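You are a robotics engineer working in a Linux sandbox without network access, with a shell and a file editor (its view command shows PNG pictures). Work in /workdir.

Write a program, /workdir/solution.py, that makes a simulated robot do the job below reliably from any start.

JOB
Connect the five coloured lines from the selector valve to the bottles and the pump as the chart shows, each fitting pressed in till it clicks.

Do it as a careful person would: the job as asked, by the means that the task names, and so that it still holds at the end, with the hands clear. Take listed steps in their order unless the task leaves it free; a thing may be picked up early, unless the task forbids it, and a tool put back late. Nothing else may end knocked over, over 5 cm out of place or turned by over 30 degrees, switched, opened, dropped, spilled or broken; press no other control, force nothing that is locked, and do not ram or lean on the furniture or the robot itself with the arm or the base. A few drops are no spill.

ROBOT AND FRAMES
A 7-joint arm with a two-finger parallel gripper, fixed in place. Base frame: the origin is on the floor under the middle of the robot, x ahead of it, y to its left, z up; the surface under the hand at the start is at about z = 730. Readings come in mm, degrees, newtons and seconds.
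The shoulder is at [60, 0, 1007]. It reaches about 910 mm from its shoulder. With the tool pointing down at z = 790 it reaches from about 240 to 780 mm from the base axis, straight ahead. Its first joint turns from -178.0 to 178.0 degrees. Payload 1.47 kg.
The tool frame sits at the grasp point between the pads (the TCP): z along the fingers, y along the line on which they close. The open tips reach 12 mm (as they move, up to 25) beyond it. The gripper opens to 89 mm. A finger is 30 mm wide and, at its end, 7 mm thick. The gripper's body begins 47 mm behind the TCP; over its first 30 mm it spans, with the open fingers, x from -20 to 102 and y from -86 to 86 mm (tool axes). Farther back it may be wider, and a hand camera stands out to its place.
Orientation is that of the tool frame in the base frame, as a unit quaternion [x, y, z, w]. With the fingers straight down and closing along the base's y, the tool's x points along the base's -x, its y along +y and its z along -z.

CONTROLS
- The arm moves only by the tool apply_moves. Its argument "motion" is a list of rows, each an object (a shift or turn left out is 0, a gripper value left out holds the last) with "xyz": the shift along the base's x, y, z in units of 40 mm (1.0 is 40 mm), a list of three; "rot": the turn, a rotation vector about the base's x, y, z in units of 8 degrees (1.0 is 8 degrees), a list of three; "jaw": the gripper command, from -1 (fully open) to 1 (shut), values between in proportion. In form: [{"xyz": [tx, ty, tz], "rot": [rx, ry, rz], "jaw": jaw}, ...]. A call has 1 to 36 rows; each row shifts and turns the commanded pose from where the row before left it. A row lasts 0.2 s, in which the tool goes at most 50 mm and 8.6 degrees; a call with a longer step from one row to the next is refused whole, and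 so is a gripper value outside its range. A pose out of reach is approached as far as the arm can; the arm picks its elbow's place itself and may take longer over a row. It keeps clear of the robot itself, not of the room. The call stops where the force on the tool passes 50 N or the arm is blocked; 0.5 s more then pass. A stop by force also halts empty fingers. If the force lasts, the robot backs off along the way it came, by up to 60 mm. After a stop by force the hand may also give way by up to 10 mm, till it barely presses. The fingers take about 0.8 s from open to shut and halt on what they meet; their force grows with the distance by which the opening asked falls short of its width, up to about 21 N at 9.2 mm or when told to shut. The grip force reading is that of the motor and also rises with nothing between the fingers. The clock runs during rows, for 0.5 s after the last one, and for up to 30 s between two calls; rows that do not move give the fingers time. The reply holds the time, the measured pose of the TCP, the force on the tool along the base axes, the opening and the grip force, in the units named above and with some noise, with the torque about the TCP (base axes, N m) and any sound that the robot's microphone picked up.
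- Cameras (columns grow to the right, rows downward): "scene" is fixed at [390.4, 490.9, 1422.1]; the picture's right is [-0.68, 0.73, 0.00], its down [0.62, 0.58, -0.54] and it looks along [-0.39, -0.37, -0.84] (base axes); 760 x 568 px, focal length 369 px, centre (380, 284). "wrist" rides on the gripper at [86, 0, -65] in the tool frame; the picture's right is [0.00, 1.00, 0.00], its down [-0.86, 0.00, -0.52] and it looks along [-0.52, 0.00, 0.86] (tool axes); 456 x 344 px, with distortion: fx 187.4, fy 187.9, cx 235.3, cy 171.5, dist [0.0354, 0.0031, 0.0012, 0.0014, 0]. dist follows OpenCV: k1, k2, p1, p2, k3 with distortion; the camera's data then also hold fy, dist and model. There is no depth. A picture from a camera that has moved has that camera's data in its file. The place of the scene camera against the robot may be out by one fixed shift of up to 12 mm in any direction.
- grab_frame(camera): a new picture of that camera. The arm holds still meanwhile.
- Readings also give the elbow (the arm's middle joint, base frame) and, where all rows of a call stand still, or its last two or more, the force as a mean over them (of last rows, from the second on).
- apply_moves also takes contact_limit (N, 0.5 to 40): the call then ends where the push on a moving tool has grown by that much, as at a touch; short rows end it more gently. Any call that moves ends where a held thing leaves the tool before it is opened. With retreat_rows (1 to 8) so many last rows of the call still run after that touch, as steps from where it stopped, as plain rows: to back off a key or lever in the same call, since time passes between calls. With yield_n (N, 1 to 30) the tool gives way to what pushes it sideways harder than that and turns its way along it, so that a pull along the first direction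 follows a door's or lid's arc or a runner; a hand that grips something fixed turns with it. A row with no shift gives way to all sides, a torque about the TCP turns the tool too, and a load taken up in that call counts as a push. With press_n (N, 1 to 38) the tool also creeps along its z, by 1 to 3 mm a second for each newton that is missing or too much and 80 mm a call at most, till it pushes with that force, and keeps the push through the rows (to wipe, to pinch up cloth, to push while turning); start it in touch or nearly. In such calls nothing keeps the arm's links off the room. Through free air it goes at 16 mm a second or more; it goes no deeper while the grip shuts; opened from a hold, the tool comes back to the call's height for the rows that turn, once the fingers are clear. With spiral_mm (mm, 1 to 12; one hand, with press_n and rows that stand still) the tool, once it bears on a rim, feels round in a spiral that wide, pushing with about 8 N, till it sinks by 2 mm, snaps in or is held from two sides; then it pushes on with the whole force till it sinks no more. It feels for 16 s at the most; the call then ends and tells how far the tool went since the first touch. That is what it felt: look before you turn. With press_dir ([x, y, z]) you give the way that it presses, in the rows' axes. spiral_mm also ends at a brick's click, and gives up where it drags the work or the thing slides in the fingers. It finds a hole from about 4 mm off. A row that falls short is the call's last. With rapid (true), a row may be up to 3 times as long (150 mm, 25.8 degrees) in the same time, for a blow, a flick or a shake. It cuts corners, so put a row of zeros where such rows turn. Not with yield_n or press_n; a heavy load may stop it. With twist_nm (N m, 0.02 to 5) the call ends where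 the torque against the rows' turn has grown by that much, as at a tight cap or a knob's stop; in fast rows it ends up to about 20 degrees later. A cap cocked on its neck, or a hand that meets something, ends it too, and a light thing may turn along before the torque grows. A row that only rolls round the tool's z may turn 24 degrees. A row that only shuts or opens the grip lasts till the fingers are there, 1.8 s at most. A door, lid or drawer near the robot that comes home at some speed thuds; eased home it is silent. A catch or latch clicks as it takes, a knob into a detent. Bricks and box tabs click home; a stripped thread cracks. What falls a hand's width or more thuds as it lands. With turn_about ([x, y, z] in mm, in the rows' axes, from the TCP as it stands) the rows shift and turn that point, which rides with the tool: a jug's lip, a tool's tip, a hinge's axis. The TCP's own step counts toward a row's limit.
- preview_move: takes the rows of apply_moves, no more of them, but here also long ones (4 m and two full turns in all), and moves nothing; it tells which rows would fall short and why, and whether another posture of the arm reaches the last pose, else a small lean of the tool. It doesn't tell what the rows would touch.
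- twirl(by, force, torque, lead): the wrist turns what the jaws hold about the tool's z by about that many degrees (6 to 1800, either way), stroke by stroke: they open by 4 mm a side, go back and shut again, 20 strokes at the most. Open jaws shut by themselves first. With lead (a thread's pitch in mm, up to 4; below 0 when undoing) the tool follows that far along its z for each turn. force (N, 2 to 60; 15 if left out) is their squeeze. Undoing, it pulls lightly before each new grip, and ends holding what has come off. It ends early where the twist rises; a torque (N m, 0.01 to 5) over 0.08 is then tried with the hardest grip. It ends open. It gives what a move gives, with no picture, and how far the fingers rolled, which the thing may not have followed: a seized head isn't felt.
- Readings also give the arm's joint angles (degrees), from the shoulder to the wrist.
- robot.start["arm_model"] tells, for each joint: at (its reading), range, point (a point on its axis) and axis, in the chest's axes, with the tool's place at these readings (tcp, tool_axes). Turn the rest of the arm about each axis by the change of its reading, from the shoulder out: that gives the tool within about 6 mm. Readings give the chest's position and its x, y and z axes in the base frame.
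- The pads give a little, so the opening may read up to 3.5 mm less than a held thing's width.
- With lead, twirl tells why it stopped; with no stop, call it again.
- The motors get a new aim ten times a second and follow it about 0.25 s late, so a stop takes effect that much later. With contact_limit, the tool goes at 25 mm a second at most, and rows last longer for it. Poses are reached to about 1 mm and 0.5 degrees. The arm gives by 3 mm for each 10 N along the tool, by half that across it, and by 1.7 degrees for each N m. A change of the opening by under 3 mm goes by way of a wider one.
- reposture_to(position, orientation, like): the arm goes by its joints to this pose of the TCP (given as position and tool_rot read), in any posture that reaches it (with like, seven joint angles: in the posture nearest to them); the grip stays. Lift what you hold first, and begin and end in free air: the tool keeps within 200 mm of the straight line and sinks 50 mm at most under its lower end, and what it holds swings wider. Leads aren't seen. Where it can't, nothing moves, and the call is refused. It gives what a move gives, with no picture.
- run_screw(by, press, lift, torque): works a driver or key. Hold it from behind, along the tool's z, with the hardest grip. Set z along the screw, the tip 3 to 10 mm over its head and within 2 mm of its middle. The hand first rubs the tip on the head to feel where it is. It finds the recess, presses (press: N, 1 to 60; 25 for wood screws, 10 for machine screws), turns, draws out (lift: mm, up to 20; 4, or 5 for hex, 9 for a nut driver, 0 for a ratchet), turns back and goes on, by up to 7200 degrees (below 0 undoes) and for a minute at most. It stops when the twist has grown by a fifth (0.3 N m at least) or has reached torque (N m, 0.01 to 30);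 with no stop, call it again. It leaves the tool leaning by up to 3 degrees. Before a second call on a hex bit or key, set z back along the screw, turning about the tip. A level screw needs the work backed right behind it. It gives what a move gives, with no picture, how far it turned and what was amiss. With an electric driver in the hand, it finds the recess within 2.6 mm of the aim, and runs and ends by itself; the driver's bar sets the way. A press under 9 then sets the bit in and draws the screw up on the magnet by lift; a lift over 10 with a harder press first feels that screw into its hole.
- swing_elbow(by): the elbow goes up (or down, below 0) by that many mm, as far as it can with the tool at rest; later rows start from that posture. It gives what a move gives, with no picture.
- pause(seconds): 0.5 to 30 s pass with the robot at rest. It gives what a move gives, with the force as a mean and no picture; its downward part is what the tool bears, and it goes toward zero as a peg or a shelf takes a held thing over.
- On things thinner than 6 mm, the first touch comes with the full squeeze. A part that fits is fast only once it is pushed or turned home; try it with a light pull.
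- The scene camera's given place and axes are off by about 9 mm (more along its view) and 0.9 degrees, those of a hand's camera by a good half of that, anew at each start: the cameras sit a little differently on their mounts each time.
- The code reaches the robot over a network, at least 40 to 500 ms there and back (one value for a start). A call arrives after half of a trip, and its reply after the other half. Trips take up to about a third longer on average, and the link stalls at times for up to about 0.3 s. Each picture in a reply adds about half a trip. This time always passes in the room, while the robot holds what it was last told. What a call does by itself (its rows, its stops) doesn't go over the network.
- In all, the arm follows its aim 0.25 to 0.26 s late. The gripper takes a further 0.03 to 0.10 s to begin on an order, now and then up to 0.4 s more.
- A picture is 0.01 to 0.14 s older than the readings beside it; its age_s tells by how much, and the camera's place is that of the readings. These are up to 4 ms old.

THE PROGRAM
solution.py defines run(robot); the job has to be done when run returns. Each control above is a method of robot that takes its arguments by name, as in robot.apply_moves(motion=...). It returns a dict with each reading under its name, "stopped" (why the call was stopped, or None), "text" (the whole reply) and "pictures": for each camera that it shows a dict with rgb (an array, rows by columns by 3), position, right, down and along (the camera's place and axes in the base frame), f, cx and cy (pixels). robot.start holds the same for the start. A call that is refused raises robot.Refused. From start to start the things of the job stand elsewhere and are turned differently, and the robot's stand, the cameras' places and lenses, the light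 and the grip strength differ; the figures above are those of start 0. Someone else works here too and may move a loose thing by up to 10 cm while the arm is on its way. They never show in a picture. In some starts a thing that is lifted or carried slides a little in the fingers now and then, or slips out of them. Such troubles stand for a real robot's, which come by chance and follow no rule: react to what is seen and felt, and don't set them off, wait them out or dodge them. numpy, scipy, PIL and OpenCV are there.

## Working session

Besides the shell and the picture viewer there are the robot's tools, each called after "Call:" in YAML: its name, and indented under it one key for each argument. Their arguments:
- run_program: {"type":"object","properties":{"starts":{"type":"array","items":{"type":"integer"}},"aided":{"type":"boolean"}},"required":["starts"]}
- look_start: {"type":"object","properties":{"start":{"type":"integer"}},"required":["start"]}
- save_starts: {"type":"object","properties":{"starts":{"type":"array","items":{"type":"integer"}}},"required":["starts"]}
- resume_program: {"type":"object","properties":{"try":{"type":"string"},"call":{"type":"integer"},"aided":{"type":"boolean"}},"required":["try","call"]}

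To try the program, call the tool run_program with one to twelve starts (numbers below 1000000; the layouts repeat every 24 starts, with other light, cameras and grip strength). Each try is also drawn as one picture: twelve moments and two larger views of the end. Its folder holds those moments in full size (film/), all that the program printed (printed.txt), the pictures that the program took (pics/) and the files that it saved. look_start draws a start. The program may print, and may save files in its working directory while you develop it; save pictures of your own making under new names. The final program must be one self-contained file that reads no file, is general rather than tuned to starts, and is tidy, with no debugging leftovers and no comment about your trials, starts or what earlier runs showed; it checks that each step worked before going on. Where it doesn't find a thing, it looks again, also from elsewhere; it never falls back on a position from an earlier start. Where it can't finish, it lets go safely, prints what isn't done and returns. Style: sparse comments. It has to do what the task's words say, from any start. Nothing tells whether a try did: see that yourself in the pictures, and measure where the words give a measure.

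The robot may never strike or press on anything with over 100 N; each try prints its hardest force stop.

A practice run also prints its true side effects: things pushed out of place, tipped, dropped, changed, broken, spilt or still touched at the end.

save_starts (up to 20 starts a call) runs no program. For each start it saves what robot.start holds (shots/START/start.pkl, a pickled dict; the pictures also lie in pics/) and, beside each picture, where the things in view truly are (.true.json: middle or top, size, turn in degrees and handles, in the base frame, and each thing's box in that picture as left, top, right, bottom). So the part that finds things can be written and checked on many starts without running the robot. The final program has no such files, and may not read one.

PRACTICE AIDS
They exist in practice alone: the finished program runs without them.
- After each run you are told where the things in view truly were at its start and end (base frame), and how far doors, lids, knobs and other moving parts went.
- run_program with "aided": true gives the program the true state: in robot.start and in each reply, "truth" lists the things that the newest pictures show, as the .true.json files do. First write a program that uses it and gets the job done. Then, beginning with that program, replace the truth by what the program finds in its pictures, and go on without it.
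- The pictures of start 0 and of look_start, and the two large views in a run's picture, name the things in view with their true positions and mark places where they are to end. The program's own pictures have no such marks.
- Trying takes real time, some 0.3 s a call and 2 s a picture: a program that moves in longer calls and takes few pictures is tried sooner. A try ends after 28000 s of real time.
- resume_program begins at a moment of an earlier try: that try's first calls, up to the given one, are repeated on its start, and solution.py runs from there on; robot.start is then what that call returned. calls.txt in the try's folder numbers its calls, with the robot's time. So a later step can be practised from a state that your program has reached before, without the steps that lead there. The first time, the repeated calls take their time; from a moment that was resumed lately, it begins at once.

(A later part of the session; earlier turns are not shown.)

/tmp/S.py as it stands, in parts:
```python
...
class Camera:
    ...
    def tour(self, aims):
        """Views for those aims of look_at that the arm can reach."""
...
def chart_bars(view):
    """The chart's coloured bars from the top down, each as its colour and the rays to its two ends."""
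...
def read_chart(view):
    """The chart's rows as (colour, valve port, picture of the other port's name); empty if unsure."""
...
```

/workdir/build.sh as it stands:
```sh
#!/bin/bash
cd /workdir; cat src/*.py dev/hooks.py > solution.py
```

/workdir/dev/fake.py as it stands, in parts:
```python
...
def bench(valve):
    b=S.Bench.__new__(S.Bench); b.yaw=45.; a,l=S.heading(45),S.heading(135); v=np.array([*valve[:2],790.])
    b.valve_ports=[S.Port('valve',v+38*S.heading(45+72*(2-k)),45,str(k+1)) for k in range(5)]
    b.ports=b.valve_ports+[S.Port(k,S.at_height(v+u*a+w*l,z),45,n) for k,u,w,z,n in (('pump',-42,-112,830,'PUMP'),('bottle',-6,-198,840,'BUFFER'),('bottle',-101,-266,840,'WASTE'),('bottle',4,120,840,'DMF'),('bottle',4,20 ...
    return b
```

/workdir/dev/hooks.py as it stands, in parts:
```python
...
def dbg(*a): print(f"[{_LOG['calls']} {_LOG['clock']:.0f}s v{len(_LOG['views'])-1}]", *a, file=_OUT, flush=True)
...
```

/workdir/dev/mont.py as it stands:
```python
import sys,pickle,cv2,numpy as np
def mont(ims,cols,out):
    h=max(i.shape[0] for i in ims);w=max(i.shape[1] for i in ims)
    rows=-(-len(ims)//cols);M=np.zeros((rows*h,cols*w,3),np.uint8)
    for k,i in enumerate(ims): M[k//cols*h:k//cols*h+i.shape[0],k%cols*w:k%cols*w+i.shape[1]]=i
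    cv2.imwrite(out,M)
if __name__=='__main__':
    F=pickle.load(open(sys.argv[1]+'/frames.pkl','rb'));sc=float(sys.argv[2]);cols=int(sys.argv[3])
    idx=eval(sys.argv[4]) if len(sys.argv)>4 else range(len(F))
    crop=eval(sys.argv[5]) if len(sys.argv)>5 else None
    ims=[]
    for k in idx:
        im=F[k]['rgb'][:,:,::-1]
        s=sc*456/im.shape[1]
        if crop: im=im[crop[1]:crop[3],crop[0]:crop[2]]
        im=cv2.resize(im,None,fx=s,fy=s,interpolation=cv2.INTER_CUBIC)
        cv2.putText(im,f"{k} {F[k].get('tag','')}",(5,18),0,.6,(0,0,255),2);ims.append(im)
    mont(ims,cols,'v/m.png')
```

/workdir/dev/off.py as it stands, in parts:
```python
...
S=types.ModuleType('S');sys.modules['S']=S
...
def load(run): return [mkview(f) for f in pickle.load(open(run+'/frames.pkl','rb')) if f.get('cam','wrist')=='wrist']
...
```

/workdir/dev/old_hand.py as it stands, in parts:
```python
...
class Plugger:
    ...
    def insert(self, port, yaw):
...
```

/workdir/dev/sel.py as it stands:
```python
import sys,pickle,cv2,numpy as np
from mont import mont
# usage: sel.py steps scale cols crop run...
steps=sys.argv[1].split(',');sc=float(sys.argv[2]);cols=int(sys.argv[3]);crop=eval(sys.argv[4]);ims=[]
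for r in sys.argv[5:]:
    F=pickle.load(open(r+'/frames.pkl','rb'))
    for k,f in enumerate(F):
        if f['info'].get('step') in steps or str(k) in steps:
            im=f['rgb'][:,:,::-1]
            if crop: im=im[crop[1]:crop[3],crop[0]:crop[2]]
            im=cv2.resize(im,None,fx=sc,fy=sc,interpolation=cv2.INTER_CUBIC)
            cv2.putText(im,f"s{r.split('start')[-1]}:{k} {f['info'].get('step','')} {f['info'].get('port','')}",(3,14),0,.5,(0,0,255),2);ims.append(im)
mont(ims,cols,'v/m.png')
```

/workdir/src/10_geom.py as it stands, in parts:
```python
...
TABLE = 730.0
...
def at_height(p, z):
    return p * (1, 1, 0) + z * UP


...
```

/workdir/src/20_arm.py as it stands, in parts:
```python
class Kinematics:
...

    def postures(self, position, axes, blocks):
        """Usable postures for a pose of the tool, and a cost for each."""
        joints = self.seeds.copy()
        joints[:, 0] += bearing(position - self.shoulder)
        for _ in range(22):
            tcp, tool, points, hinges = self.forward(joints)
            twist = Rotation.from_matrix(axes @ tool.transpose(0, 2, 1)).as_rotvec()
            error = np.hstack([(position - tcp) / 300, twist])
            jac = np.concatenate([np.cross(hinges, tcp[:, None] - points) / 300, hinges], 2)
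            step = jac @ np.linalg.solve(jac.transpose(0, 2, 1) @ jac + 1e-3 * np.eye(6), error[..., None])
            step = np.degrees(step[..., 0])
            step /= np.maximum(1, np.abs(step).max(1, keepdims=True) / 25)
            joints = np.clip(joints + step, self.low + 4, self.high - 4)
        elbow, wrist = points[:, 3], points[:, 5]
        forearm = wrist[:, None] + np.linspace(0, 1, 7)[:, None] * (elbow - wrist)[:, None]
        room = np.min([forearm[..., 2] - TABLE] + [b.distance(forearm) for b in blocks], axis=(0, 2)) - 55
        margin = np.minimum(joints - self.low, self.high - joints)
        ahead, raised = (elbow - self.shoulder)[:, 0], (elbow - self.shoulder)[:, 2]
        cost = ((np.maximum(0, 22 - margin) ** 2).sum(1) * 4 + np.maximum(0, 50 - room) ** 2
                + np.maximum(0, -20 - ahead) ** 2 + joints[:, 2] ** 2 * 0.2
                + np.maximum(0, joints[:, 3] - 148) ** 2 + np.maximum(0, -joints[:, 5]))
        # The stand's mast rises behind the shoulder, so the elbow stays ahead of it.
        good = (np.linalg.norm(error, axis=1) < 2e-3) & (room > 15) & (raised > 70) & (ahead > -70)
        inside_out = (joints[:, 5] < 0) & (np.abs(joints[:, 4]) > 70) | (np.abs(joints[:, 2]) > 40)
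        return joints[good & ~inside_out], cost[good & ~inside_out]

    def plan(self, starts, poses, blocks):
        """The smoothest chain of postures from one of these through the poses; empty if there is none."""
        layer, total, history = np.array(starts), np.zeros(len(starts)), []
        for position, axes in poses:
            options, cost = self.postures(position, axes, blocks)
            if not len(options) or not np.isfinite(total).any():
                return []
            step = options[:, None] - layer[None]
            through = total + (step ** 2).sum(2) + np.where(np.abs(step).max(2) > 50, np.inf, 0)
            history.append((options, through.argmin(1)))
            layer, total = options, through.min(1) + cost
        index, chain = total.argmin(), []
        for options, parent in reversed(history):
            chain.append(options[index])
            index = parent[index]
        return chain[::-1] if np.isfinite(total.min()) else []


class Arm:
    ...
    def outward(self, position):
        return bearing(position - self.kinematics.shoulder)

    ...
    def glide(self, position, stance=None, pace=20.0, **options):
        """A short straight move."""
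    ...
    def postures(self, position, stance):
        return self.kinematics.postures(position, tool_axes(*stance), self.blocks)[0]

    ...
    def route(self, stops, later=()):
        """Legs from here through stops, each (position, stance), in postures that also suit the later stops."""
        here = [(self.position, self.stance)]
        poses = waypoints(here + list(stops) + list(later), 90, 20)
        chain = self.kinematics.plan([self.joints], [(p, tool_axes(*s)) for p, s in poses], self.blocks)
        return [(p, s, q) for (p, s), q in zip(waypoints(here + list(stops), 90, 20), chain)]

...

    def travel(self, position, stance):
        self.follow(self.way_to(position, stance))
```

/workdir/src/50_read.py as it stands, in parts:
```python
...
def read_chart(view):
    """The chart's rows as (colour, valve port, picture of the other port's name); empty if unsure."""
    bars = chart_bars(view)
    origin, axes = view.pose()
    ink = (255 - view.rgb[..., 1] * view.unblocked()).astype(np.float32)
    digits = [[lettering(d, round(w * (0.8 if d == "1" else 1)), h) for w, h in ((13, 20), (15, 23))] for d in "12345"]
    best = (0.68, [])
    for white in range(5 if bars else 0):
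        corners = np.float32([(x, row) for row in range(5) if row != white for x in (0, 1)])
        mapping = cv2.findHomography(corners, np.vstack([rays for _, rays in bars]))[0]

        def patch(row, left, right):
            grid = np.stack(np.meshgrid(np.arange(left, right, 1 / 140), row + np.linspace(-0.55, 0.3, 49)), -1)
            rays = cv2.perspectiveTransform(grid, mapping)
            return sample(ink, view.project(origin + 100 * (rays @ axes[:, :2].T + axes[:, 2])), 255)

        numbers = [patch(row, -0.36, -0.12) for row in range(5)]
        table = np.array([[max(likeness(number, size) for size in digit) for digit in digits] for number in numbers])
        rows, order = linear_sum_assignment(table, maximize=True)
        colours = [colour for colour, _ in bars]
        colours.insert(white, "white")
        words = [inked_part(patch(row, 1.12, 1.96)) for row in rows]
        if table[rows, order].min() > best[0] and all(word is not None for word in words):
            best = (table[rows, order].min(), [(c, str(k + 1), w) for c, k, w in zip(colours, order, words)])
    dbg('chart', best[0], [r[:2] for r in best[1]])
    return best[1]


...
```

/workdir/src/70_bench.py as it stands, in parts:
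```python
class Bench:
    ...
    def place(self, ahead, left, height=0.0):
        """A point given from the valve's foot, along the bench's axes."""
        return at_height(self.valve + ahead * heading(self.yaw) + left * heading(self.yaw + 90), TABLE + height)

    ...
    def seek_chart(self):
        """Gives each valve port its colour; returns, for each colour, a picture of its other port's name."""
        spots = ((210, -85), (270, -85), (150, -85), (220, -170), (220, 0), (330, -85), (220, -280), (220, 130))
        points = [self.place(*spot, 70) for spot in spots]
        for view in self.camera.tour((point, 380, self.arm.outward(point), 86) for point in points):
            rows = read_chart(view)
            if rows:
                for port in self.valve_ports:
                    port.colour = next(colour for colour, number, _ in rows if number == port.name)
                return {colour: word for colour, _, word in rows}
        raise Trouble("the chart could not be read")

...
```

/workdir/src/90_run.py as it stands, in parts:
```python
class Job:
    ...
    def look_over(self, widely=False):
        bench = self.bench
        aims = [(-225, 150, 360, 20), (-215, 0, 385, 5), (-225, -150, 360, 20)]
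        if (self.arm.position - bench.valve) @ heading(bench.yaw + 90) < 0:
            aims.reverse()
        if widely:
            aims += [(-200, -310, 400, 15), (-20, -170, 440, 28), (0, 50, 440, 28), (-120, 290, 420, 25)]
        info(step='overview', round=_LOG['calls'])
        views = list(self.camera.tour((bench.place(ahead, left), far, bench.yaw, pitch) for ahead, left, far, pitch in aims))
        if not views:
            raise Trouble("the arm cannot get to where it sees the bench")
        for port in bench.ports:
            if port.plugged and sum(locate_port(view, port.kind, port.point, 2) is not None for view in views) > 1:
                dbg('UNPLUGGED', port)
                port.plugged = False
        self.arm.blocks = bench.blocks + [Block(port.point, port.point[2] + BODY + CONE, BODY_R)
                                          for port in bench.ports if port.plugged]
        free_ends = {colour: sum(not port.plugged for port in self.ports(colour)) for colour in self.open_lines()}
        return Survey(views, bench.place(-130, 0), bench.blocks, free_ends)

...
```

View /workdir/runs/016_start3/film.png

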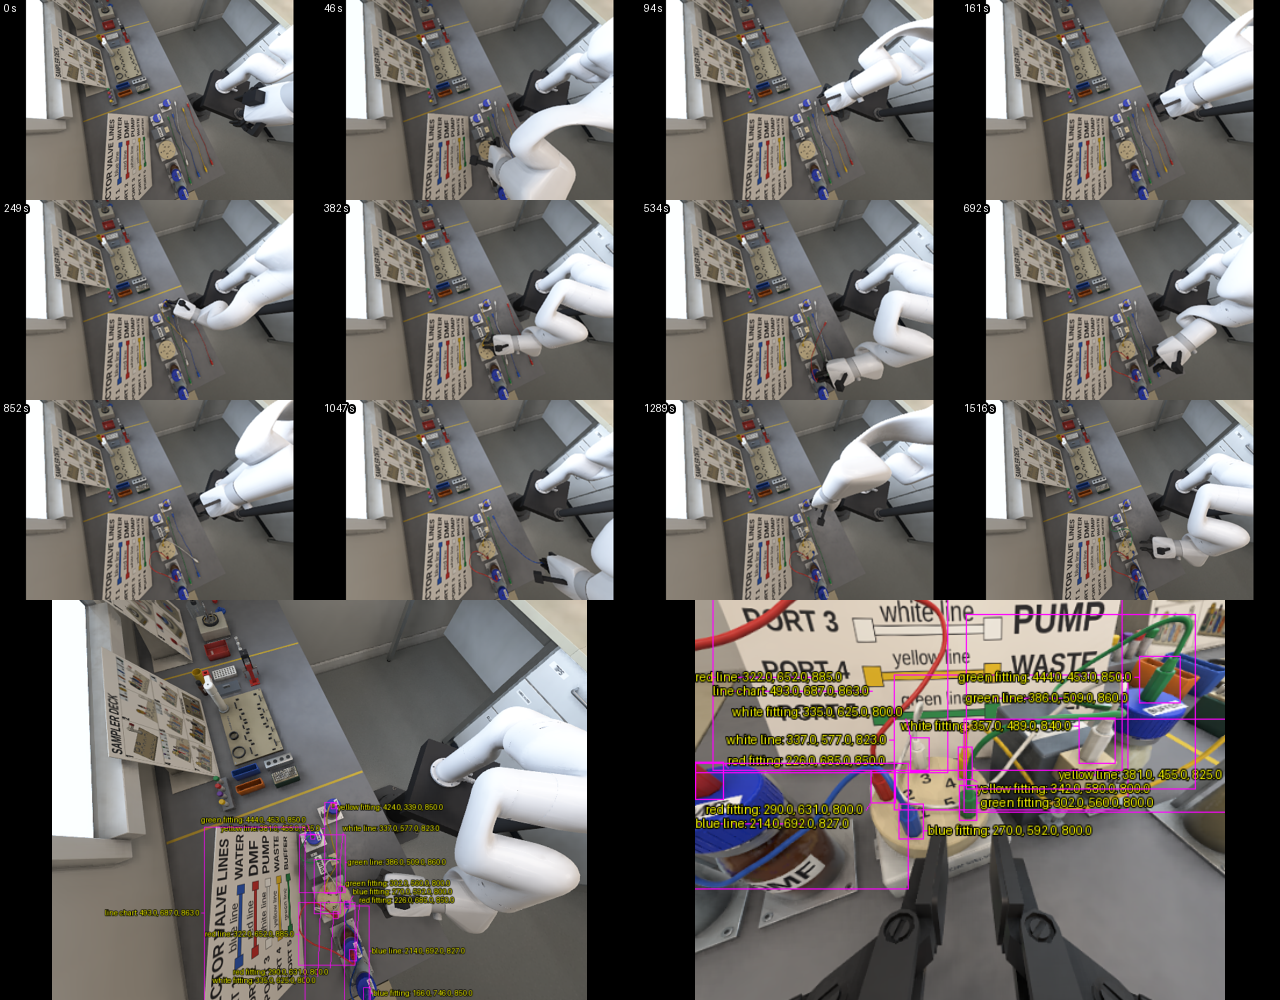

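```bash
cd /workdir && cat > dev/sum.sh <<'E'
#!/bin/bash
# compact summary of runs
for r in "$@"; do echo "== $r"; python3 - $r <<'P'
import sys,re
L=open(sys.argv[1]+'/dbg.txt').read().split('\n'); o=[];
ch=sum(' chart ' in l for l in L); lab=[l.split()[-1] for l in L if ' label ' in l]
print(' chart views',ch,'labels',' '.join(lab), L[-2].split('] ')[-1])
for l in L:
    t=l.split('] ',1)[-1]; h=l.split('] ')[0]+']'
    if t.startswith('MOVE'): w=t.split(); o.append(f"| {w[1][0]}{w[2][0].upper()}")
    elif t.startswith('grasp'):
        n=[float(x) for x in re.findall(r'-?\d+\.?\d*',t)]; f=sum(x*x for x in n[3:6])**.5
        if f>6 or not 12<=n[6]<=13.3: o.append(f"g{n[6]}/{f:.0f}N")
    elif t.startswith('press'): o.append('p')
    elif re.match('TROUBLE|REFUSED|stopped|UNPL|tour|pinch|false|inhand!',t) or (t.startswith('heard') and 'snap' not in t): o.append(f"\n   {h} {t[:130]}\n  ")
print(' ',' '.join(o).replace('\n   \n','\n').replace('p p','pp').replace('p p','pp'))
P
done
E
chmod +x dev/sum.sh; dev/sum.sh runs/016_start*; python3 - <<'E'
import pickle
N=pickle.load(open('/workdir/runs/016_start3/log.pkl','rb'))['notes']
for n in N:
    if n[0]>=940 and (n[1]=='reposture_to' or n[0]>980): print(n[0],n[1],n[3],n[6])
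E
python3 dev/sel.py 7,8,9,10 0.8 4 None runs/016_start0 runs/016_start3
```

```text
== runs/016_start0
 chart views 1 labels 0.89 0.88 0.97 0.92 0.92 real time 1565 cpu 79
  | wP p | w3 p | rB p | r2 p | yB p | y4 p | bB p | b1 p | gB p | g5 p
== runs/016_start3
 chart views 4 labels 0.85 0.82 0.96 0.9 0.85 real time 1518 cpu 75
  | yB p | y4 g12.7/8N p | rB p | r2 p | wP p | w3 p | bB p | b1 p | gB p | g5 p 
   [983 1514s v86] tour (array([ 42.64, 544.5 , 730.  ]), 360, np.float64(44.982516341777085), 20) the arm has no way there
   [983 1514s v86] tour (array([155.74, 445.47, 730.  ]), 385, np.float64(44.982516341777085), 5) the arm has no way there
   [983 1514s v86] tour (array([254.7, 332.3, 730. ]), 360, np.float64(44.982516341777085), 20) the arm has no way there
  
940 reposture_to [186.3, 535.7, 805.4] [73.9, 29.1, 0.1, 105.0, 10.7, 49.6, 61.0]
941 reposture_to [184.7, 531.9, 807.1] [74.6, 27.8, 1.3, 106.8, 3.3, 48.1, 49.9]
942 reposture_to [183.5, 527.9, 807.8] [76.3, 25.3, 0.8, 111.2, -1.4, 43.1, 36.9]
943 reposture_to [182.0, 523.5, 809.1] [73.8, 22.1, 3.6, 117.6, -5.3, 35.3, 22.0]
944 reposture_to [180.4, 519.3, 809.8] [71.0, 19.5, 5.9, 123.4, -3.8, 27.2, 2.7]
945 reposture_to [200.1, 514.3, 847.5] [73.1, 11.2, 1.6, 135.7, -0.3, 8.2, -0.2]
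946 reposture_to [199.7, 514.3, 847.0] [74.0, 13.8, 0.8, 145.2, 0.1, -19.1, -0.3]
947 reposture_to [200.2, 514.0, 846.7] [71.2, 23.3, 3.9, 148.9, 1.1, -47.1, -2.0]
948 reposture_to [199.8, 514.5, 847.2] [69.8, 37.8, 5.2, 146.1, 0.1, -73.8, -3.4]
949 reposture_to [200.2, 514.8, 846.8] [75.1, 40.2, 14.8, 141.1, 31.2, -75.2, -8.5]
950 reposture_to [199.7, 514.6, 847.1] [77.7, 45.9, 23.1, 128.0, 56.6, -78.8, -16.9]
951 reposture_to [200.0, 514.3, 847.0] [74.9, 56.6, 33.1, 108.7, 71.0, -89.6, -27.0]
981 apply_moves [282.6, 551.9, 816.0] [76.4, 59.8, 20.0, 99.0, 68.2, -76.2, -29.1]
982 apply_moves [282.6, 551.8, 815.9] [76.4, 59.8, 20.0, 99.0, 68.2, -76.2, -29.1]
983 apply_moves [232.2, 529.2, 836.1] [79.1, 55.5, 23.4, 105.9, 72.4, -81.1, -26.9]
984 apply_moves [232.3, 529.2, 836.1] [79.1, 55.5, 23.4, 105.9, 72.4, -81.1, -26.9]
```

View /workdir/v/m.png

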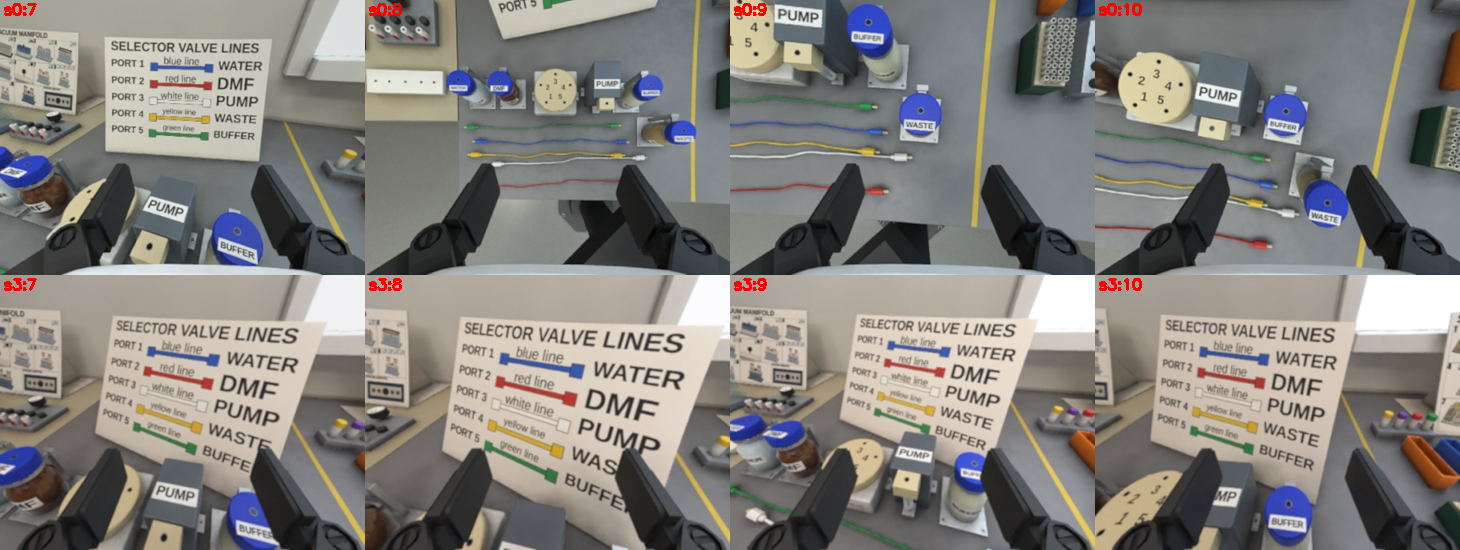

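```bash
cd /workdir && cat > dev/t.py <<'E'
from off import *
V=load('runs/016_start3')
oi=S.inked_part; ims=[]
def ip(ink):
    r=oi(ink); ims.append(cv2.cvtColor(ink.clip(0,255).astype(np.uint8),cv2.COLOR_GRAY2BGR)); 
    if r is None: ims[-1][:4,:,2]=255
    return r
S.inked_part=ip
for k in (9,10):
    v=V[k]; b=S.chart_bars(v); print([(c,(r*v.focal+v.middle).round().tolist()) for c,r in b]); n=len(ims); print(len(S.read_chart(v))); ims[n:]=ims[n+10:n+15]
mont([cv2.resize(i,None,fx=2,fy=2) for i in ims],5,'v/m.png')
E
python3 dev/t.py
```

```text
[('blue', [[201.0, 88.0], [269.0, 96.0]]), ('red', [[197.0, 110.0], [263.0, 121.0]]), ('yellow', [[188.0, 151.0], [251.0, 169.0]]), ('green', [[185.0, 171.0], [244.0, 192.0]])]
0
[('blue', [[137.0, 97.0], [211.0, 105.0]]), ('red', [[134.0, 122.0], [206.0, 135.0]]), ('yellow', [[128.0, 171.0], [197.0, 190.0]]), ('green', [[125.0, 194.0], [192.0, 216.0]])]
5
```

View /workdir/v/m.png

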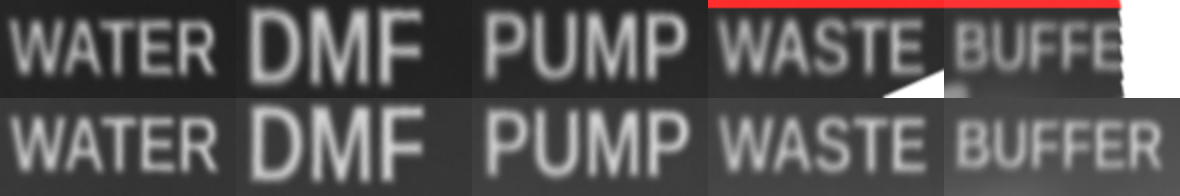

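```bash
cd /workdir && python3 - <<'E'
def sub(p,*prs):
    s=open(p).read()
    for a,b in zip(prs[::2],prs[1::2]):
        assert a in s,a
        s=s.replace(a,b)
    open(p,'w').write(s)
open('dev/ed.py','w').write('''def sub(p,*prs):
    p='/workdir/'+p; s=open(p).read()
    for a,b in zip(prs[::2],prs[1::2]):
        assert a in s,a
        s=s.replace(a,b)
    open(p,'w').write(s)
def cut(p,a,b,new):
    p='/workdir/'+p; s=open(p).read(); i=s.index(a); j=s.index(b,i) if b else len(s)
    open(p,'w').write(s[:i]+new+s[j:])
''')
sub('src/70_bench.py',"((210, -85), (270, -85), (150, -85), (220, -170), (220, 0), (330, -85), (220, -280), (220, 130))","((190, -110), (200, -180), (260, -90), (140, -110), (200, -10), (320, -90), (200, -290), (200, 120))",
 "self.place(*spot, 70) for spot in spots]","self.place(*spot, 30) for spot in spots]","outward(point), 86)","outward(point), 79)")
sub('src/50_read.py',"1.12, 1.96","1.11, 1.98")
sub('src/20_arm.py',"""        cost = ((np""","""        inside_out = np.maximum(0, np.abs(joints[:, 4]) - 60) * (joints[:, 5] < 0)
        cost = ((np""","joints[:, 2] ** 2 * 0.2\n","joints[:, 2] ** 2 * 0.2 + inside_out ** 2 * 2\n",
"""        inside_out = (joints[:, 5] < 0) & (np.abs(joints[:, 4]) > 70) | (np.abs(joints[:, 2]) > 40)
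        return joints[good & ~inside_out], cost[good & ~inside_out]""","""        good &= (inside_out < 25) & (np.abs(joints[:, 2]) < 40)
        return joints[good], cost[good]""",
"""    def travel(self""","""    def straighten(self):
        self.glide(at_height(self.position, max(self.position[2], TABLE + 250)))
        self.glide(self.position, (self.outward(self.position), 0, 0))

    def travel(self""")
sub('src/90_run.py',"""        views = list(self.camera.tour((bench.place(ahead, left), far, bench.yaw, pitch) for ahead, left, far, pitch in aims))
        if not views:
""","""        aims = [(bench.place(ahead, left), far, bench.yaw, pitch) for ahead, left, far, pitch in aims]
        views = list(self.camera.tour(aims))
        if len(views) < 2:
            self.arm.straighten()
            views = list(self.camera.tour(aims))
        if not views:
""")
E
./build.sh; python3 dev/tp.py "(3,19)" | cut -c1-220
```

```text
start 3 [-598, -247, 277]
  yellow 1 [-218, -193] WASTE -52 via [-215, -175, 80] fr [-164, -173, 165] (16, 0) B 74 yaw -56 land [-167, 42] | 4 6 via [-110, 0, 80] fr [-97, -9, 117] (20, 0) A 70 yaw -14
  red 1 [-238, 186] DMF -51 via [-180, 105, 80] fr [-109, 120, 165] (16, 0) A 74 yaw 0 land [-212, -110] | 2 8 via [-145, 0, 80] fr [-100, 50, 117] (20, 0) A 70 yaw -7
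  white 1 [-91, 128] 3 -12 via [-320, 105, 80] fr [-74, 14, 117] (20, 0) A 70 yaw -7 land [-198, -213] | PUMP 8 via [-180, -140, 80] fr [-141, -59, 155] (16, 0) A 74 yaw -28
  blue 3 [-129, 213] WATER -24 via [-320, 0, 350] fr [-109, 205, 165] (16, 0) B 74 yaw 0 land [-208, -28] | 1 7 via [-180, 0, 80] fr [-140, 50, 117] (20, 0) A 70 yaw -14
  green 3 [-89, -176] BUFFER -12 via [-285, 70, 405] fr [-78, -115, 161] (4, 0) B 86 yaw -49 land [-204, 46] | 5 6 via [-145, 35, 80] fr [-136, 18, 117] (20, 0) A 70 yaw -21
  t 25.4
start 19 [-548, -147, 277]
  yellow 4 [-173, 213] 4 -20 via [-110, 35, 80] fr [-81, 29, 117] (20, 0) A 70 yaw -35 land [-212, -208] | WASTE 15 via [-180, -175, 80] fr [-140, -159, 162] (6, 10) B 84 yaw -70
  white 0 [-217, -162] PUMP -54 via [-180, -140, 80] fr [-116, -27, 155] (16, 0) B 74 yaw -49 land [-193, 170] | 3 8 via [-110, 70, 80] fr [-67, 40, 117] (20, 0) A 70 yaw -21
  red 0 [-238, 147] DMF -51 via [-145, 140, 80] fr [-108, 134, 165] (16, 0) A 74 yaw -7 land [-204, -117] | 2 8 via [-145, -35, 80] fr [-100, 50, 117] (20, 0) A 70 yaw -7
  blue 1 [-119, 144] WATER -37 via [-320, 280, 80] fr [-109, 205, 165] (16, 0) A 74 yaw 0 land [-198, -21] | 1 7 via [-145, 35, 80] fr [-123, 87, 117] (20, 0) B 70 yaw -35
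  green 1 [-102, -190] BUFFER -13 via [-285, 70, 405] fr [-79, -114, 163] (10, 0) A 58 yaw -49 land [-206, 45] | 5 6 via [-145, 35, 80] fr [-114, 53, 117] (20, 0) B 70 yaw -42
  t 27.8
```

```bash
cd /workdir && python3 - <<'E'
import sys; sys.path.insert(0,'dev')
from ed import *
sub('src/20_arm.py',"def postures(self, position, axes, blocks):","def postures(self, position, axes, blocks, leeway=0):",
"good &= (inside_out < 25) & (np.abs(joints[:, 2]) < 40)","good &= (inside_out < 10 + leeway) & (np.abs(joints[:, 2]) < 40 + leeway / 3)",
"def plan(self, starts, poses, blocks):","def plan(self, starts, poses, blocks, leeway=0):",
"options, cost = self.postures(position, axes, blocks)","options, cost = self.postures(position, axes, blocks, leeway)",
"for p, s in poses], self.blocks)\n        return [(p","for p, s in poses], self.blocks, 15)\n        return [(p")
E
./build.sh
```

```text
(no output)
```

Call:
run_program:
  starts: [26,30,31,32,33,41,42,43]
  aided: true

```text
start 26: the program ran to its end; ended at 1560 s after 971 calls; force stops 0; side effects: none; picture: runs/017_start26/film.png
truly, at the start (base frame, mm): red line middle [156.0, 410.0, 732.0]; red fitting middle [14.0, 552.0, 736.0], turned 45.0 degrees; red fitting middle [297.0, 269.0, 736.0], turned 45.0 degrees; white line middle [218.0, 373.0, 732.0]; white fitting middle [91.0, 527.0, 736.0], turned 40.0 degrees; white fitting middle [346.0, 220.0, 736.0], turned 40.0 degrees; yellow line middle [189.0, 459.0, 733.0]; yellow fitting middle [49.0, 603.0, 736.0], turned 44.0 degrees; yellow fitting middle [334.0, 322.0, 737.0], turned 47.0 degrees; blue line middle [240.0, 422.0, 732.0]; blue fitting middle [118.0, 580.0, 736.0], turned 38.0 degrees; blue fitting middle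 [362.0, 263.0, 736.0], turned 38.0 degrees; green line middle [273.0, 504.0, 732.0]; green fitting middle [135.0, 649.0, 736.0], turned 44.0 degrees; green fitting middle [411.0, 359.0, 736.0], turned 44.0 degrees
truly, at the end (base frame, mm): red line middle [361.0, 632.0, 875.0]; red fitting middle [261.0, 650.0, 850.0], turned 68.0 degrees; red fitting middle [326.0, 596.0, 800.0], turned -126.0 degrees; white line middle [386.0, 533.0, 827.0]; white fitting middle [370.0, 589.0, 800.0], turned 73.0 degrees; white fitting middle [392.0, 453.0, 840.0], turned -149.0 degrees; yellow line middle [461.0, 427.0, 861.0]; yellow fitting middle [377.0, 545.0, 800.0], turned 2.0 degrees; yellow fitting middle [460.0, 303.0, 851.0], turned -167.0 degrees; blue line middle [297.0, 624.0, 863.0]; blue fitting middle [201.0, 710.0, 850.0], turned 68.0 degrees; blue fitting middle [306.0, 556.0, 800.0], turned -134.0 degrees; green line middle [420.0, 456.0, 818.0]; green fitting middle [337.0, 524.0, 800.0], turned -87.0 degrees; green fitting middle [479.0, 418.0, 851.0], turned -112.0 degrees
All five lines are connected.

start 30: the program ran to its end; ended at 1592 s after 1285 calls; force stops 0; side effects: none; picture: runs/017_start30/film.png
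truly, at the start (base frame, mm): red line middle [-6.0, 476.0, 732.0]; red fitting middle [-154.0, 610.0, 736.0], turned 48.0 degrees; red fitting middle [143.0, 342.0, 736.0], turned 48.0 degrees; white line middle [79.0, 451.0, 732.0]; white fitting middle [-62.0, 592.0, 736.0], turned 45.0 degrees; white fitting middle [221.0, 311.0, 736.0], turned 45.0 degrees; yellow line middle [77.0, 513.0, 732.0]; yellow fitting middle [-59.0, 659.0, 736.0], turned 43.0 degrees; yellow fitting middle [214.0, 367.0, 736.0], turned 43.0 degrees; blue line middle [101.0, 551.0, 732.0]; blue fitting middle [-40.0, 692.0, 736.0], turned 45.0 degrees; blue fitting middle [243.0, 409.0, 736.0], turned 45.0 degrees; green line middle [138.0, 590.0, 732.0]; green fitting middle [-3.0, 731.0, 736.0], turned 45.0 degrees; green fitting middle [279.0, 448.0, 736.0], turned 45.0 degrees; tip rack middle [534.0, 315.0, 757.0], turned -45.0 degrees
truly, at the end (base frame, mm): red line middle [196.0, 682.0, 854.0]; red fitting middle [120.0, 720.0, 850.0], turned 75.0 degrees; red fitting middle [184.0, 667.0, 800.0], turned -156.0 degrees; white line middle [292.0, 627.0, 876.0]; white fitting middle [229.0, 660.0, 800.0], turned 68.0 degrees; white fitting middle [251.0, 524.0, 840.0], turned -134.0 degrees; yellow line middle [317.0, 509.0, 881.0]; yellow fitting middle [236.0, 616.0, 800.0], turned 54.0 degrees; yellow fitting middle [318.0, 374.0, 851.0], turned -161.0 degrees; blue line middle [105.0, 730.0, 828.0]; blue fitting middle [60.0, 781.0, 851.0], turned 96.0 degrees; blue fitting middle [164.0, 627.0, 800.0], turned -21.0 degrees; green line middle [226.0, 541.0, 821.0]; green fitting middle [338.0, 489.0, 850.0], turned 50.0 degrees; green fitting middle [98.0, 643.0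, 737.0], turned -148.0 degrees
green line: its tube cannot be followed
green line: its tube cannot be followed
green line: its tube cannot be followed
green line: its tube cannot be followed
green line: its tube cannot be followed
green line: its tube cannot be followed
green line: its tube cannot be followed
green line: its tube cannot be followed
Not connected: the green line(s).

start 31: the program ran to its end; ended at 1290 s after 1044 calls; force stops 0; side effects: none; picture: runs/017_start31/film.png
truly, at the start (base frame, mm): red line middle [115.0, 421.0, 732.0]; red fitting middle [-20.0, 568.0, 736.0], turned 43.0 degrees; red fitting middle [251.0, 274.0, 736.0], turned 43.0 degrees; white line middle [120.0, 483.0, 732.0]; white fitting middle [-21.0, 625.0, 736.0], turned 45.0 degrees; white fitting middle [262.0, 342.0, 736.0], turned 45.0 degrees; yellow line middle [146.0, 525.0, 732.0]; yellow fitting middle [3.0, 666.0, 736.0], turned 45.0 degrees; yellow fitting middle [288.0, 384.0, 736.0], turned 45.0 degrees; blue line middle [172.0, 551.0, 732.0]; blue fitting middle [30.0, 692.0, 736.0], turned 45.0 degrees; blue fitting middle [313.0, 409.0, 736.0], turned 45.0 degrees; green line middle [214.0, 584.0, 732.0]; green fitting middle [76.0, 729.0, 736.0], turned 44.0 degrees; green fitting middle [353.0, 440.0, 736.0], turned 44.0 degrees
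truly, at the end (base frame, mm): red line middle [268.0, 682.0, 858.0]; red fitting middle [190.0, 721.0, 850.0], turned 69.0 degrees; red fitting middle [255.0, 667.0, 800.0], turned -157.0 degrees; white line middle [363.0, 621.0, 890.0]; white fitting middle [300.0, 660.0, 801.0], turned 10.0 degrees; white fitting middle [322.0, 524.0, 841.0], turned -133.0 degrees; yellow line middle [347.0, 489.0, 830.0]; yellow fitting middle [306.0, 616.0, 800.0], turned 54.0 degrees; yellow fitting middle [389.0, 374.0, 851.0], turned -160.0 degrees; blue line middle [180.0, 714.0, 813.0]; blue fitting middle [131.0, 781.0, 850.0], turned 68.0 degrees; blue fitting middle [235.0, 627.0, 800.0], turned -29.0 degrees; green line middle [357.0, 525.0, 824.0]; green fitting middle [409.0, 489.0, 850.0], turned 15.0 degrees; green fitting middle [266.0, 595.0, 800.0], turned 144.0 degrees; manifold cover middle [11.0, 937.0, 739.0], turned -45.0 degrees
All five lines are connected.

start 32: the program ran to its end; ended at 1314 s after 963 calls; force stops 0; side effects: none; picture: runs/017_start32/film.png
truly, at the start (base frame, mm): red line middle [97.0, 458.0, 732.0]; red fitting middle [-46.0, 598.0, 736.0], turned 46.0 degrees; red fitting middle [241.0, 319.0, 736.0], turned 46.0 degrees; white line middle [168.0, 467.0, 732.0]; white fitting middle [27.0, 607.0, 736.0], turned 46.0 degrees; white fitting middle [319.0, 337.0, 736.0], turned 45.0 degrees; yellow line middle [127.0, 531.0, 733.0]; yellow fitting middle [-12.0, 673.0, 736.0], turned 45.0 degrees; yellow fitting middle [223.0, 363.0, 736.0], turned 11.0 degrees; blue line middle [172.0, 551.0, 732.0]; blue fitting middle [30.0, 692.0, 736.0], turned 45.0 degrees; blue fitting middle [313.0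, 409.0, 736.0], turned 45.0 degrees; green line middle [189.0, 585.0, 732.0]; green fitting middle [48.0, 727.0, 736.0], turned 45.0 degrees; green fitting middle [331.0, 444.0, 736.0], turned 45.0 degrees
truly, at the end (base frame, mm): red line middle [267.0, 680.0, 854.0]; red fitting middle [190.0, 721.0, 850.0], turned 68.0 degrees; red fitting middle [255.0, 667.0, 800.0], turned -158.0 degrees; white line middle [298.0, 594.0, 824.0]; white fitting middle [299.0, 660.0, 800.0], turned 9.0 degrees; white fitting middle [322.0, 524.0, 841.0], turned -142.0 degrees; yellow line middle [346.0, 489.0, 826.0]; yellow fitting middle [307.0, 616.0, 800.0], turned 53.0 degrees; yellow fitting middle [389.0, 374.0, 850.0], turned -161.0 degrees; blue line middle [176.0, 719.0, 814.0]; blue fitting middle [130.0, 781.0, 850.0], turned 68.0 degrees; blue fitting middle [235.0, 627.0, 800.0], turned 16.0 degrees; green line middle [361.0, 543.0, 856.0]; green fitting middle [266.0, 595.0, 800.0], turned 8.0 degrees; green fitting middle [409.0, 489.0, 851.0], turned -125.0 degrees; manifold cover middle [11.0, 937.0, 739.0], turned -45.0 degrees
All five lines are connected.

start 33: the program ran to its end; ended at 1364 s after 862 calls; force stops 0; side effects: sv yellow line is still touched; picture: runs/017_start33/film.png
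truly, at the start (base frame, mm): red line middle [129.0, 424.0, 732.0]; red fitting middle [-14.0, 564.0, 736.0], turned 46.0 degrees; red fitting middle [272.0, 284.0, 736.0], turned 46.0 degrees; white line middle [155.0, 463.0, 732.0]; white fitting middle [13.0, 605.0, 736.0], turned 45.0 degrees; white fitting middle [296.0, 322.0, 736.0], turned 45.0 degrees; yellow line middle [173.0, 498.0, 732.0]; yellow fitting middle [31.0, 639.0, 736.0], turned 45.0 degrees; yellow fitting middle [314.0, 356.0, 736.0], turned 45.0 degrees; blue line middle [204.0, 516.0, 732.0]; blue fitting middle [61.0, 656.0, 736.0], turned 46.0 degrees; blue fitting middle [347.0, 377.0, 736.0], turned 46.0 degrees; green line middle [233.0, 551.0, 732.0]; green fitting middle [88.0, 689.0, 736.0], turned 46.0 degrees; green fitting middle [378.0, 414.0, 736.0], turned 46.0 degrees
truly, at the end (base frame, mm): red line middle [304.0, 644.0, 857.0]; red fitting middle [226.0, 685.0, 850.0], turned 66.0 degrees; red fitting middle [291.0, 631.0, 800.0], turned -165.0 degrees; white line middle [395.0, 588.0, 893.0]; white fitting middle [335.0, 625.0, 800.0], turned 54.0 degrees; white fitting middle [358.0, 489.0, 840.0], turned -140.0 degrees; yellow line middle [326.0, 435.0, 879.0]; yellow fitting middle [340.0, 576.0, 802.0], turned 55.0 degrees; yellow fitting middle [421.0, 340.0, 852.0], turned -149.0 degrees; blue line middle [212.0, 683.0, 814.0]; blue fitting middle [166.0, 746.0, 850.0], turned 67.0 degrees; blue fitting middle [270.0, 591.0, 800.0], turned 9.0 degrees; green line middle [205.0, 515.0, 732.0]; green fitting middle [94.0, 681.0, 736.0], turned 36.0 degrees; green fitting middle [316.0, 348.0, 736.0], turned 37.0 degrees; line chart middle [530.0, 715.0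, 863.0], turned -33.0 degrees
green line: the fingers came down on something
green line: the hand was held up on its way
Stopped: the hand was held up on its way
Not connected: the green line(s).

start 41: the program ran to its end; ended at 1361 s after 1037 calls; force stops 0; side effects: none; picture: runs/017_start41/film.png
truly, at the start (base frame, mm): red line middle [258.0, 400.0, 733.0]; red fitting middle [99.0, 518.0, 736.0], turned 51.0 degrees; red fitting middle [423.0, 289.0, 736.0], turned 52.0 degrees; white line middle [217.0, 463.0, 732.0]; white fitting middle [72.0, 600.0, 736.0], turned 46.0 degrees; white fitting middle [357.0, 321.0, 736.0], turned 42.0 degrees; yellow line middle [247.0, 489.0, 732.0]; yellow fitting middle [107.0, 631.0, 736.0], turned 45.0 degrees; yellow fitting middle [388.0, 347.0, 736.0], turned 45.0 degrees; blue line middle [278.0, 515.0, 732.0]; blue fitting middle [136.0, 657.0, 736.0], turned 45.0 degrees; blue fitting middle [419.0, 374.0, 736.0], turned 45.0 degrees; green line middle [292.0, 561.0, 732.0]; green fitting middle [146.0, 698.0, 736.0], turned 47.0 degrees; green fitting middle [437.0, 424.0, 736.0], turned 47.0 degrees
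truly, at the end (base frame, mm): red line middle [391.0, 653.0, 890.0]; red fitting middle [296.0, 685.0, 850.0], turned 67.0 degrees; red fitting middle [361.0, 631.0, 800.0], turned -164.0 degrees; white line middle [477.0, 587.0, 865.0]; white fitting middle [406.0, 625.0, 800.0], turned 68.0 degrees; white fitting middle [428.0, 489.0, 841.0], turned -140.0 degrees; yellow line middle [436.0, 447.0, 826.0]; yellow fitting middle [412.0, 580.0, 800.0], turned 46.0 degrees; yellow fitting middle [494.0, 338.0, 851.0], turned -76.0 degrees; blue line middle [287.0, 678.0, 812.0]; blue fitting middle [237.0, 746.0, 850.0], turned 68.0 degrees; blue fitting middle [341.0, 592.0, 800.0], turned -36.0 degrees; green line middle [403.0, 514.0, 901.0]; green fitting middle [513.0, 453.0, 851.0], turned 68.0 degrees; green fitting middle [372.0, 560.0, 800.0], turned 136.0 degrees
All five lines are connected.

start 42: the program ran to its end; ended at 153 s after 149 calls; force stops 0; side effects: none; picture: runs/017_start42/film.png
truly, at the start (base frame, mm): red line middle [99.0, 486.0, 733.0]; red fitting middle [-60.0, 602.0, 736.0], turned 56.0 degrees; red fitting middle [217.0, 333.0, 736.0], turned 28.0 degrees; white line middle [142.0, 425.0, 732.0]; white fitting middle [-16.0, 545.0, 736.0], turned 50.0 degrees; white fitting middle [288.0, 294.0, 736.0], turned 37.0 degrees; yellow line middle [153.0, 508.0, 732.0]; yellow fitting middle [18.0, 656.0, 736.0], turned 43.0 degrees; yellow fitting middle [288.0, 361.0, 736.0], turned 43.0 degrees; blue line middle [172.0, 551.0, 732.0]; blue fitting middle [30.0, 692.0, 736.0], turned 45.0 degrees; blue fitting middle [313.0, 409.0, 736.0], turned 45.0 degrees; green line middle [193.0,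 591.0, 732.0]; green fitting middle [52.0, 732.0, 736.0], turned 45.0 degrees; green fitting middle [334.0, 449.0, 736.0], turned 45.0 degrees
truly, at the end (base frame, mm): red line middle [99.0, 486.0, 733.0]; red fitting middle [-60.0, 602.0, 736.0], turned 56.0 degrees; white line middle [142.0, 425.0, 732.0]; white fitting middle [-16.0, 545.0, 736.0], turned 50.0 degrees; white fitting middle [288.0, 294.0, 736.0], turned 37.0 degrees; yellow line middle [153.0, 508.0, 732.0]; yellow fitting middle [18.0, 656.0, 736.0], turned 43.0 degrees; yellow fitting middle [288.0, 361.0, 736.0], turned 43.0 degrees; blue line middle [172.0, 551.0, 732.0]; blue fitting middle [30.0, 692.0, 736.0], turned 45.0 degrees; blue fitting middle [313.0, 409.0, 736.0], turned 45.0 degrees; green line middle [193.0, 591.0, 732.0]; green fitting middle [52.0, 732.0, 736.0], turned 45.0 degrees; green fitting middle [334.0, 449.0, 736.0], turned 45.0 degrees; tip rack middle [605.0, 315.0, 757.0], turned -45.0 degrees; line chart middle [520.0, 698.0, 863.0], turned -51.0 degrees
Stopped: the bottles and the pump were not all found
Not connected: the red, yellow, green, blue, white line(s).

start 43: the program ran to its end; ended at 119 s after 90 calls; force stops 0; side effects: none; picture: runs/017_start43/film.png
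truly, at the start (base frame, mm): red line middle [206.0, 280.0, 732.0]; red fitting middle [341.0, 132.0, 736.0], turned 42.0 degrees; white line middle [162.0, 366.0, 732.0]; white fitting middle [304.0, 224.0, 736.0], turned 45.0 degrees; yellow line middle [210.0, 378.0, 732.0]; yellow fitting middle [331.0, 221.0, 736.0], turned 30.0 degrees; blue line middle [278.0, 351.0, 732.0]; blue fitting middle [398.0, 190.0, 736.0], turned 33.0 degrees; green line middle [276.0, 438.0, 732.0]; green fitting middle [405.0, 285.0, 736.0], turned 40.0 degrees; line chart middle [552.0, 541.0, 863.0], turned -58.0 degrees
truly, at the end (base frame, mm): red line middle [206.0, 280.0, 732.0]; red fitting middle [341.0, 132.0, 736.0], turned 42.0 degrees; white line middle [162.0, 366.0, 732.0]; white fitting middle [304.0, 224.0, 736.0], turned 45.0 degrees; yellow line middle [210.0, 378.0, 732.0]; yellow fitting middle [331.0, 221.0, 736.0], turned 30.0 degrees; blue line middle [278.0, 351.0, 732.0]; blue fitting middle [398.0, 190.0, 736.0], turned 33.0 degrees; green line middle [276.0, 438.0, 732.0]; green fitting middle [146.0, 590.0, 736.0], turned 40.0 degrees; green fitting middle [405.0, 285.0, 736.0], turned 40.0 degrees; line chart middle [552.0, 541.0, 863.0], turned -58.0 degrees; stopcock middle [205.0, 838.0, 753.0], turned -45.0 degrees; cartridge stopper middle [231.0, 865.0, 748.0], turned -45.0 degrees; manifold cover middle [81.0, 795.0, 739.0], turned -45.0 degrees; stopcock middle [179.0, 864.0, 753.0], turned -45.0 degrees
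Stopped: the chart could not be read
Not connected: the red, yellow, green, blue, white line(s).
```

```bash
cd /workdir; dev/sum.sh runs/017_start* | uniq -f3 | cut -c1-200; grep -E "chart|label" runs/017_start42/dbg.txt | head -12 | cut -c1-100; python3 dev/sel.py 7,8,9,10 0.8 4 None runs/017_start42 runs/017_start43
```

```text
== runs/017_start26
 chart views 1 labels 0.92 0.89 0.97 0.95 0.93 real time 1416 cpu 74
  | rB p | r2 g13.3/14N p | wP p | w3 p | yB pppp | y4 p | bB p | b1 p | gB p | g5 p
== runs/017_start30
 chart views 1 labels 0.89 0.86 0.97 0.92 0.89 real time 1441 cpu 94
  | wP p | w3 p | rB p | r2 g12.9/12N p | yB p | y4 p | bB pppp | b1 p | gB p 
   [962 1249s v85] tour (array([-88.18, 753.62, 730.  ]), 420, np.float64(44.86674101598459), 25) the arm has no way there
   [962 1249s v85] TROUBLE its tube cannot be followed
   [1006 1294s v94] tour (array([-88.18, 753.62, 730.  ]), 420, np.float64(44.86674101598459), 25) the arm has no way there
   [1006 1294s v94] TROUBLE its tube cannot be followed
   [1050 1342s v103] tour (array([-88.18, 753.62, 730.  ]), 420, np.float64(44.86674101598459), 25) the arm has no way there
   [1050 1342s v103] TROUBLE its tube cannot be followed
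   [1094 1389s v112] tour (array([-88.18, 753.62, 730.  ]), 420, np.float64(44.86674101598459), 25) the arm has no way there
   [1094 1389s v112] TROUBLE its tube cannot be followed
   [1138 1436s v121] tour (array([-88.18, 753.62, 730.  ]), 420, np.float64(44.86674101598459), 25) the arm has no way there
   [1138 1436s v121] TROUBLE its tube cannot be followed
   [1182 1484s v130] tour (array([-88.18, 753.62, 730.  ]), 420, np.float64(44.86674101598459), 25) the arm has no way there
   [1182 1484s v130] TROUBLE its tube cannot be followed
   [1226 1530s v139] tour (array([-88.18, 753.62, 730.  ]), 420, np.float64(44.86674101598459), 25) the arm has no way there
   [1226 1530s v139] TROUBLE its tube cannot be followed
   [1270 1574s v148] tour (array([-88.18, 753.62, 730.  ]), 420, np.float64(44.86674101598459), 25) the arm has no way there
   [1270 1574s v148] TROUBLE its tube cannot be followed
  
 chart views 1 labels 0.88 0.88 0.97 0.9 0.88 real time 1207 cpu 76
  | yB p | y4 p | wP p | w3 p | rB p | r2 p | bB p | b1 p 
   [832 1030s v78] tour (array([-18.15, 751.22, 730.  ]), 420, np.float64(45.38073373224495), 25) the arm has no way there
   [845 1048s v79] pinch 19 63 [169.63 624.48 755.3 ] [162.02   0.     0.  ] 2.9 [0.3  0.08 0.08]
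   | gB p | g5 p
== runs/017_start32
 chart views 1 labels 0.87 0.88 0.96 0.87 0.83 real time 1324 cpu 75
  | yB p | y4 p | wP g13.5/0N p | w3 p | rB p | r2 p | bB p | b1 p | gB 
   [824 1129s v75] REFUSED reposture_to it found no way there; nothing moved
   p | g5 p
== runs/017_start33
 chart views 1 labels 0.88 0.85 0.95 0.96 0.94 real time 1163 cpu 76
  | yB p | y4 p | wP p | w3 p | rB p | r2 p | bB p | b1 pp | gB 
   [817 1296s v74] TROUBLE the fingers came down on something
   | gB 
   [860 1360s v80] TROUBLE the hand was held up on its way
   [862 1364s v80] heard thud
  
 chart views 1 labels 0.91 0.9 0.97 0.9 0.89 real time 1340 cpu 73
  | yB p 
   [174 217s v21] tour (array([324.01, 332.51, 730.  ]), 360, np.float64(44.6683042075845), 20) the arm has no way there
   [174 217s v21] tour (array([225.68, 446.22, 730.  ]), 385, np.float64(44.6683042075845), 5) the arm has no way there
   [174 217s v21] tour (array([113.11, 545.87, 730.  ]), 360, np.float64(44.6683042075845), 20) the arm has no way there
   | y4 p | rB p | r2 p | wP p | w3 p | bB p | b1 p | gB p 
   [929 1221s v88] pinch 49 63 [369.01 530.29 797.1 ] [-92.12  20.     0.  ] 2.4 [-0.18 -0.42  3.24]
   | g5 p
 chart views 1 labels 0.83 0.57 0.96 0.86 0.82 0.61 0.58 0.59 0.6 real time 102 cpu 8
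  
 chart views 8 labels  real time 68 cpu 4
  
[55 57s v8] chart 0.8343161344528198 [('blue', '1'), ('red', '2'), ('white', '3'), ('yellow', '4'), 
[70 72s v10] label bottle yellow 0.83
[75 76s v11] label bottle blue 0.57
[79 79s v12] label pump white 0.96
[86 87s v13] label bottle red 0.86
[90 92s v14] label bottle blue 0.82
[102 104s v16] label bottle blue 0.61
[121 123s v19] label bottle blue 0.58
[137 140s v21] label bottle blue 0.59
[148 152s v23] label bottle blue 0.6
```

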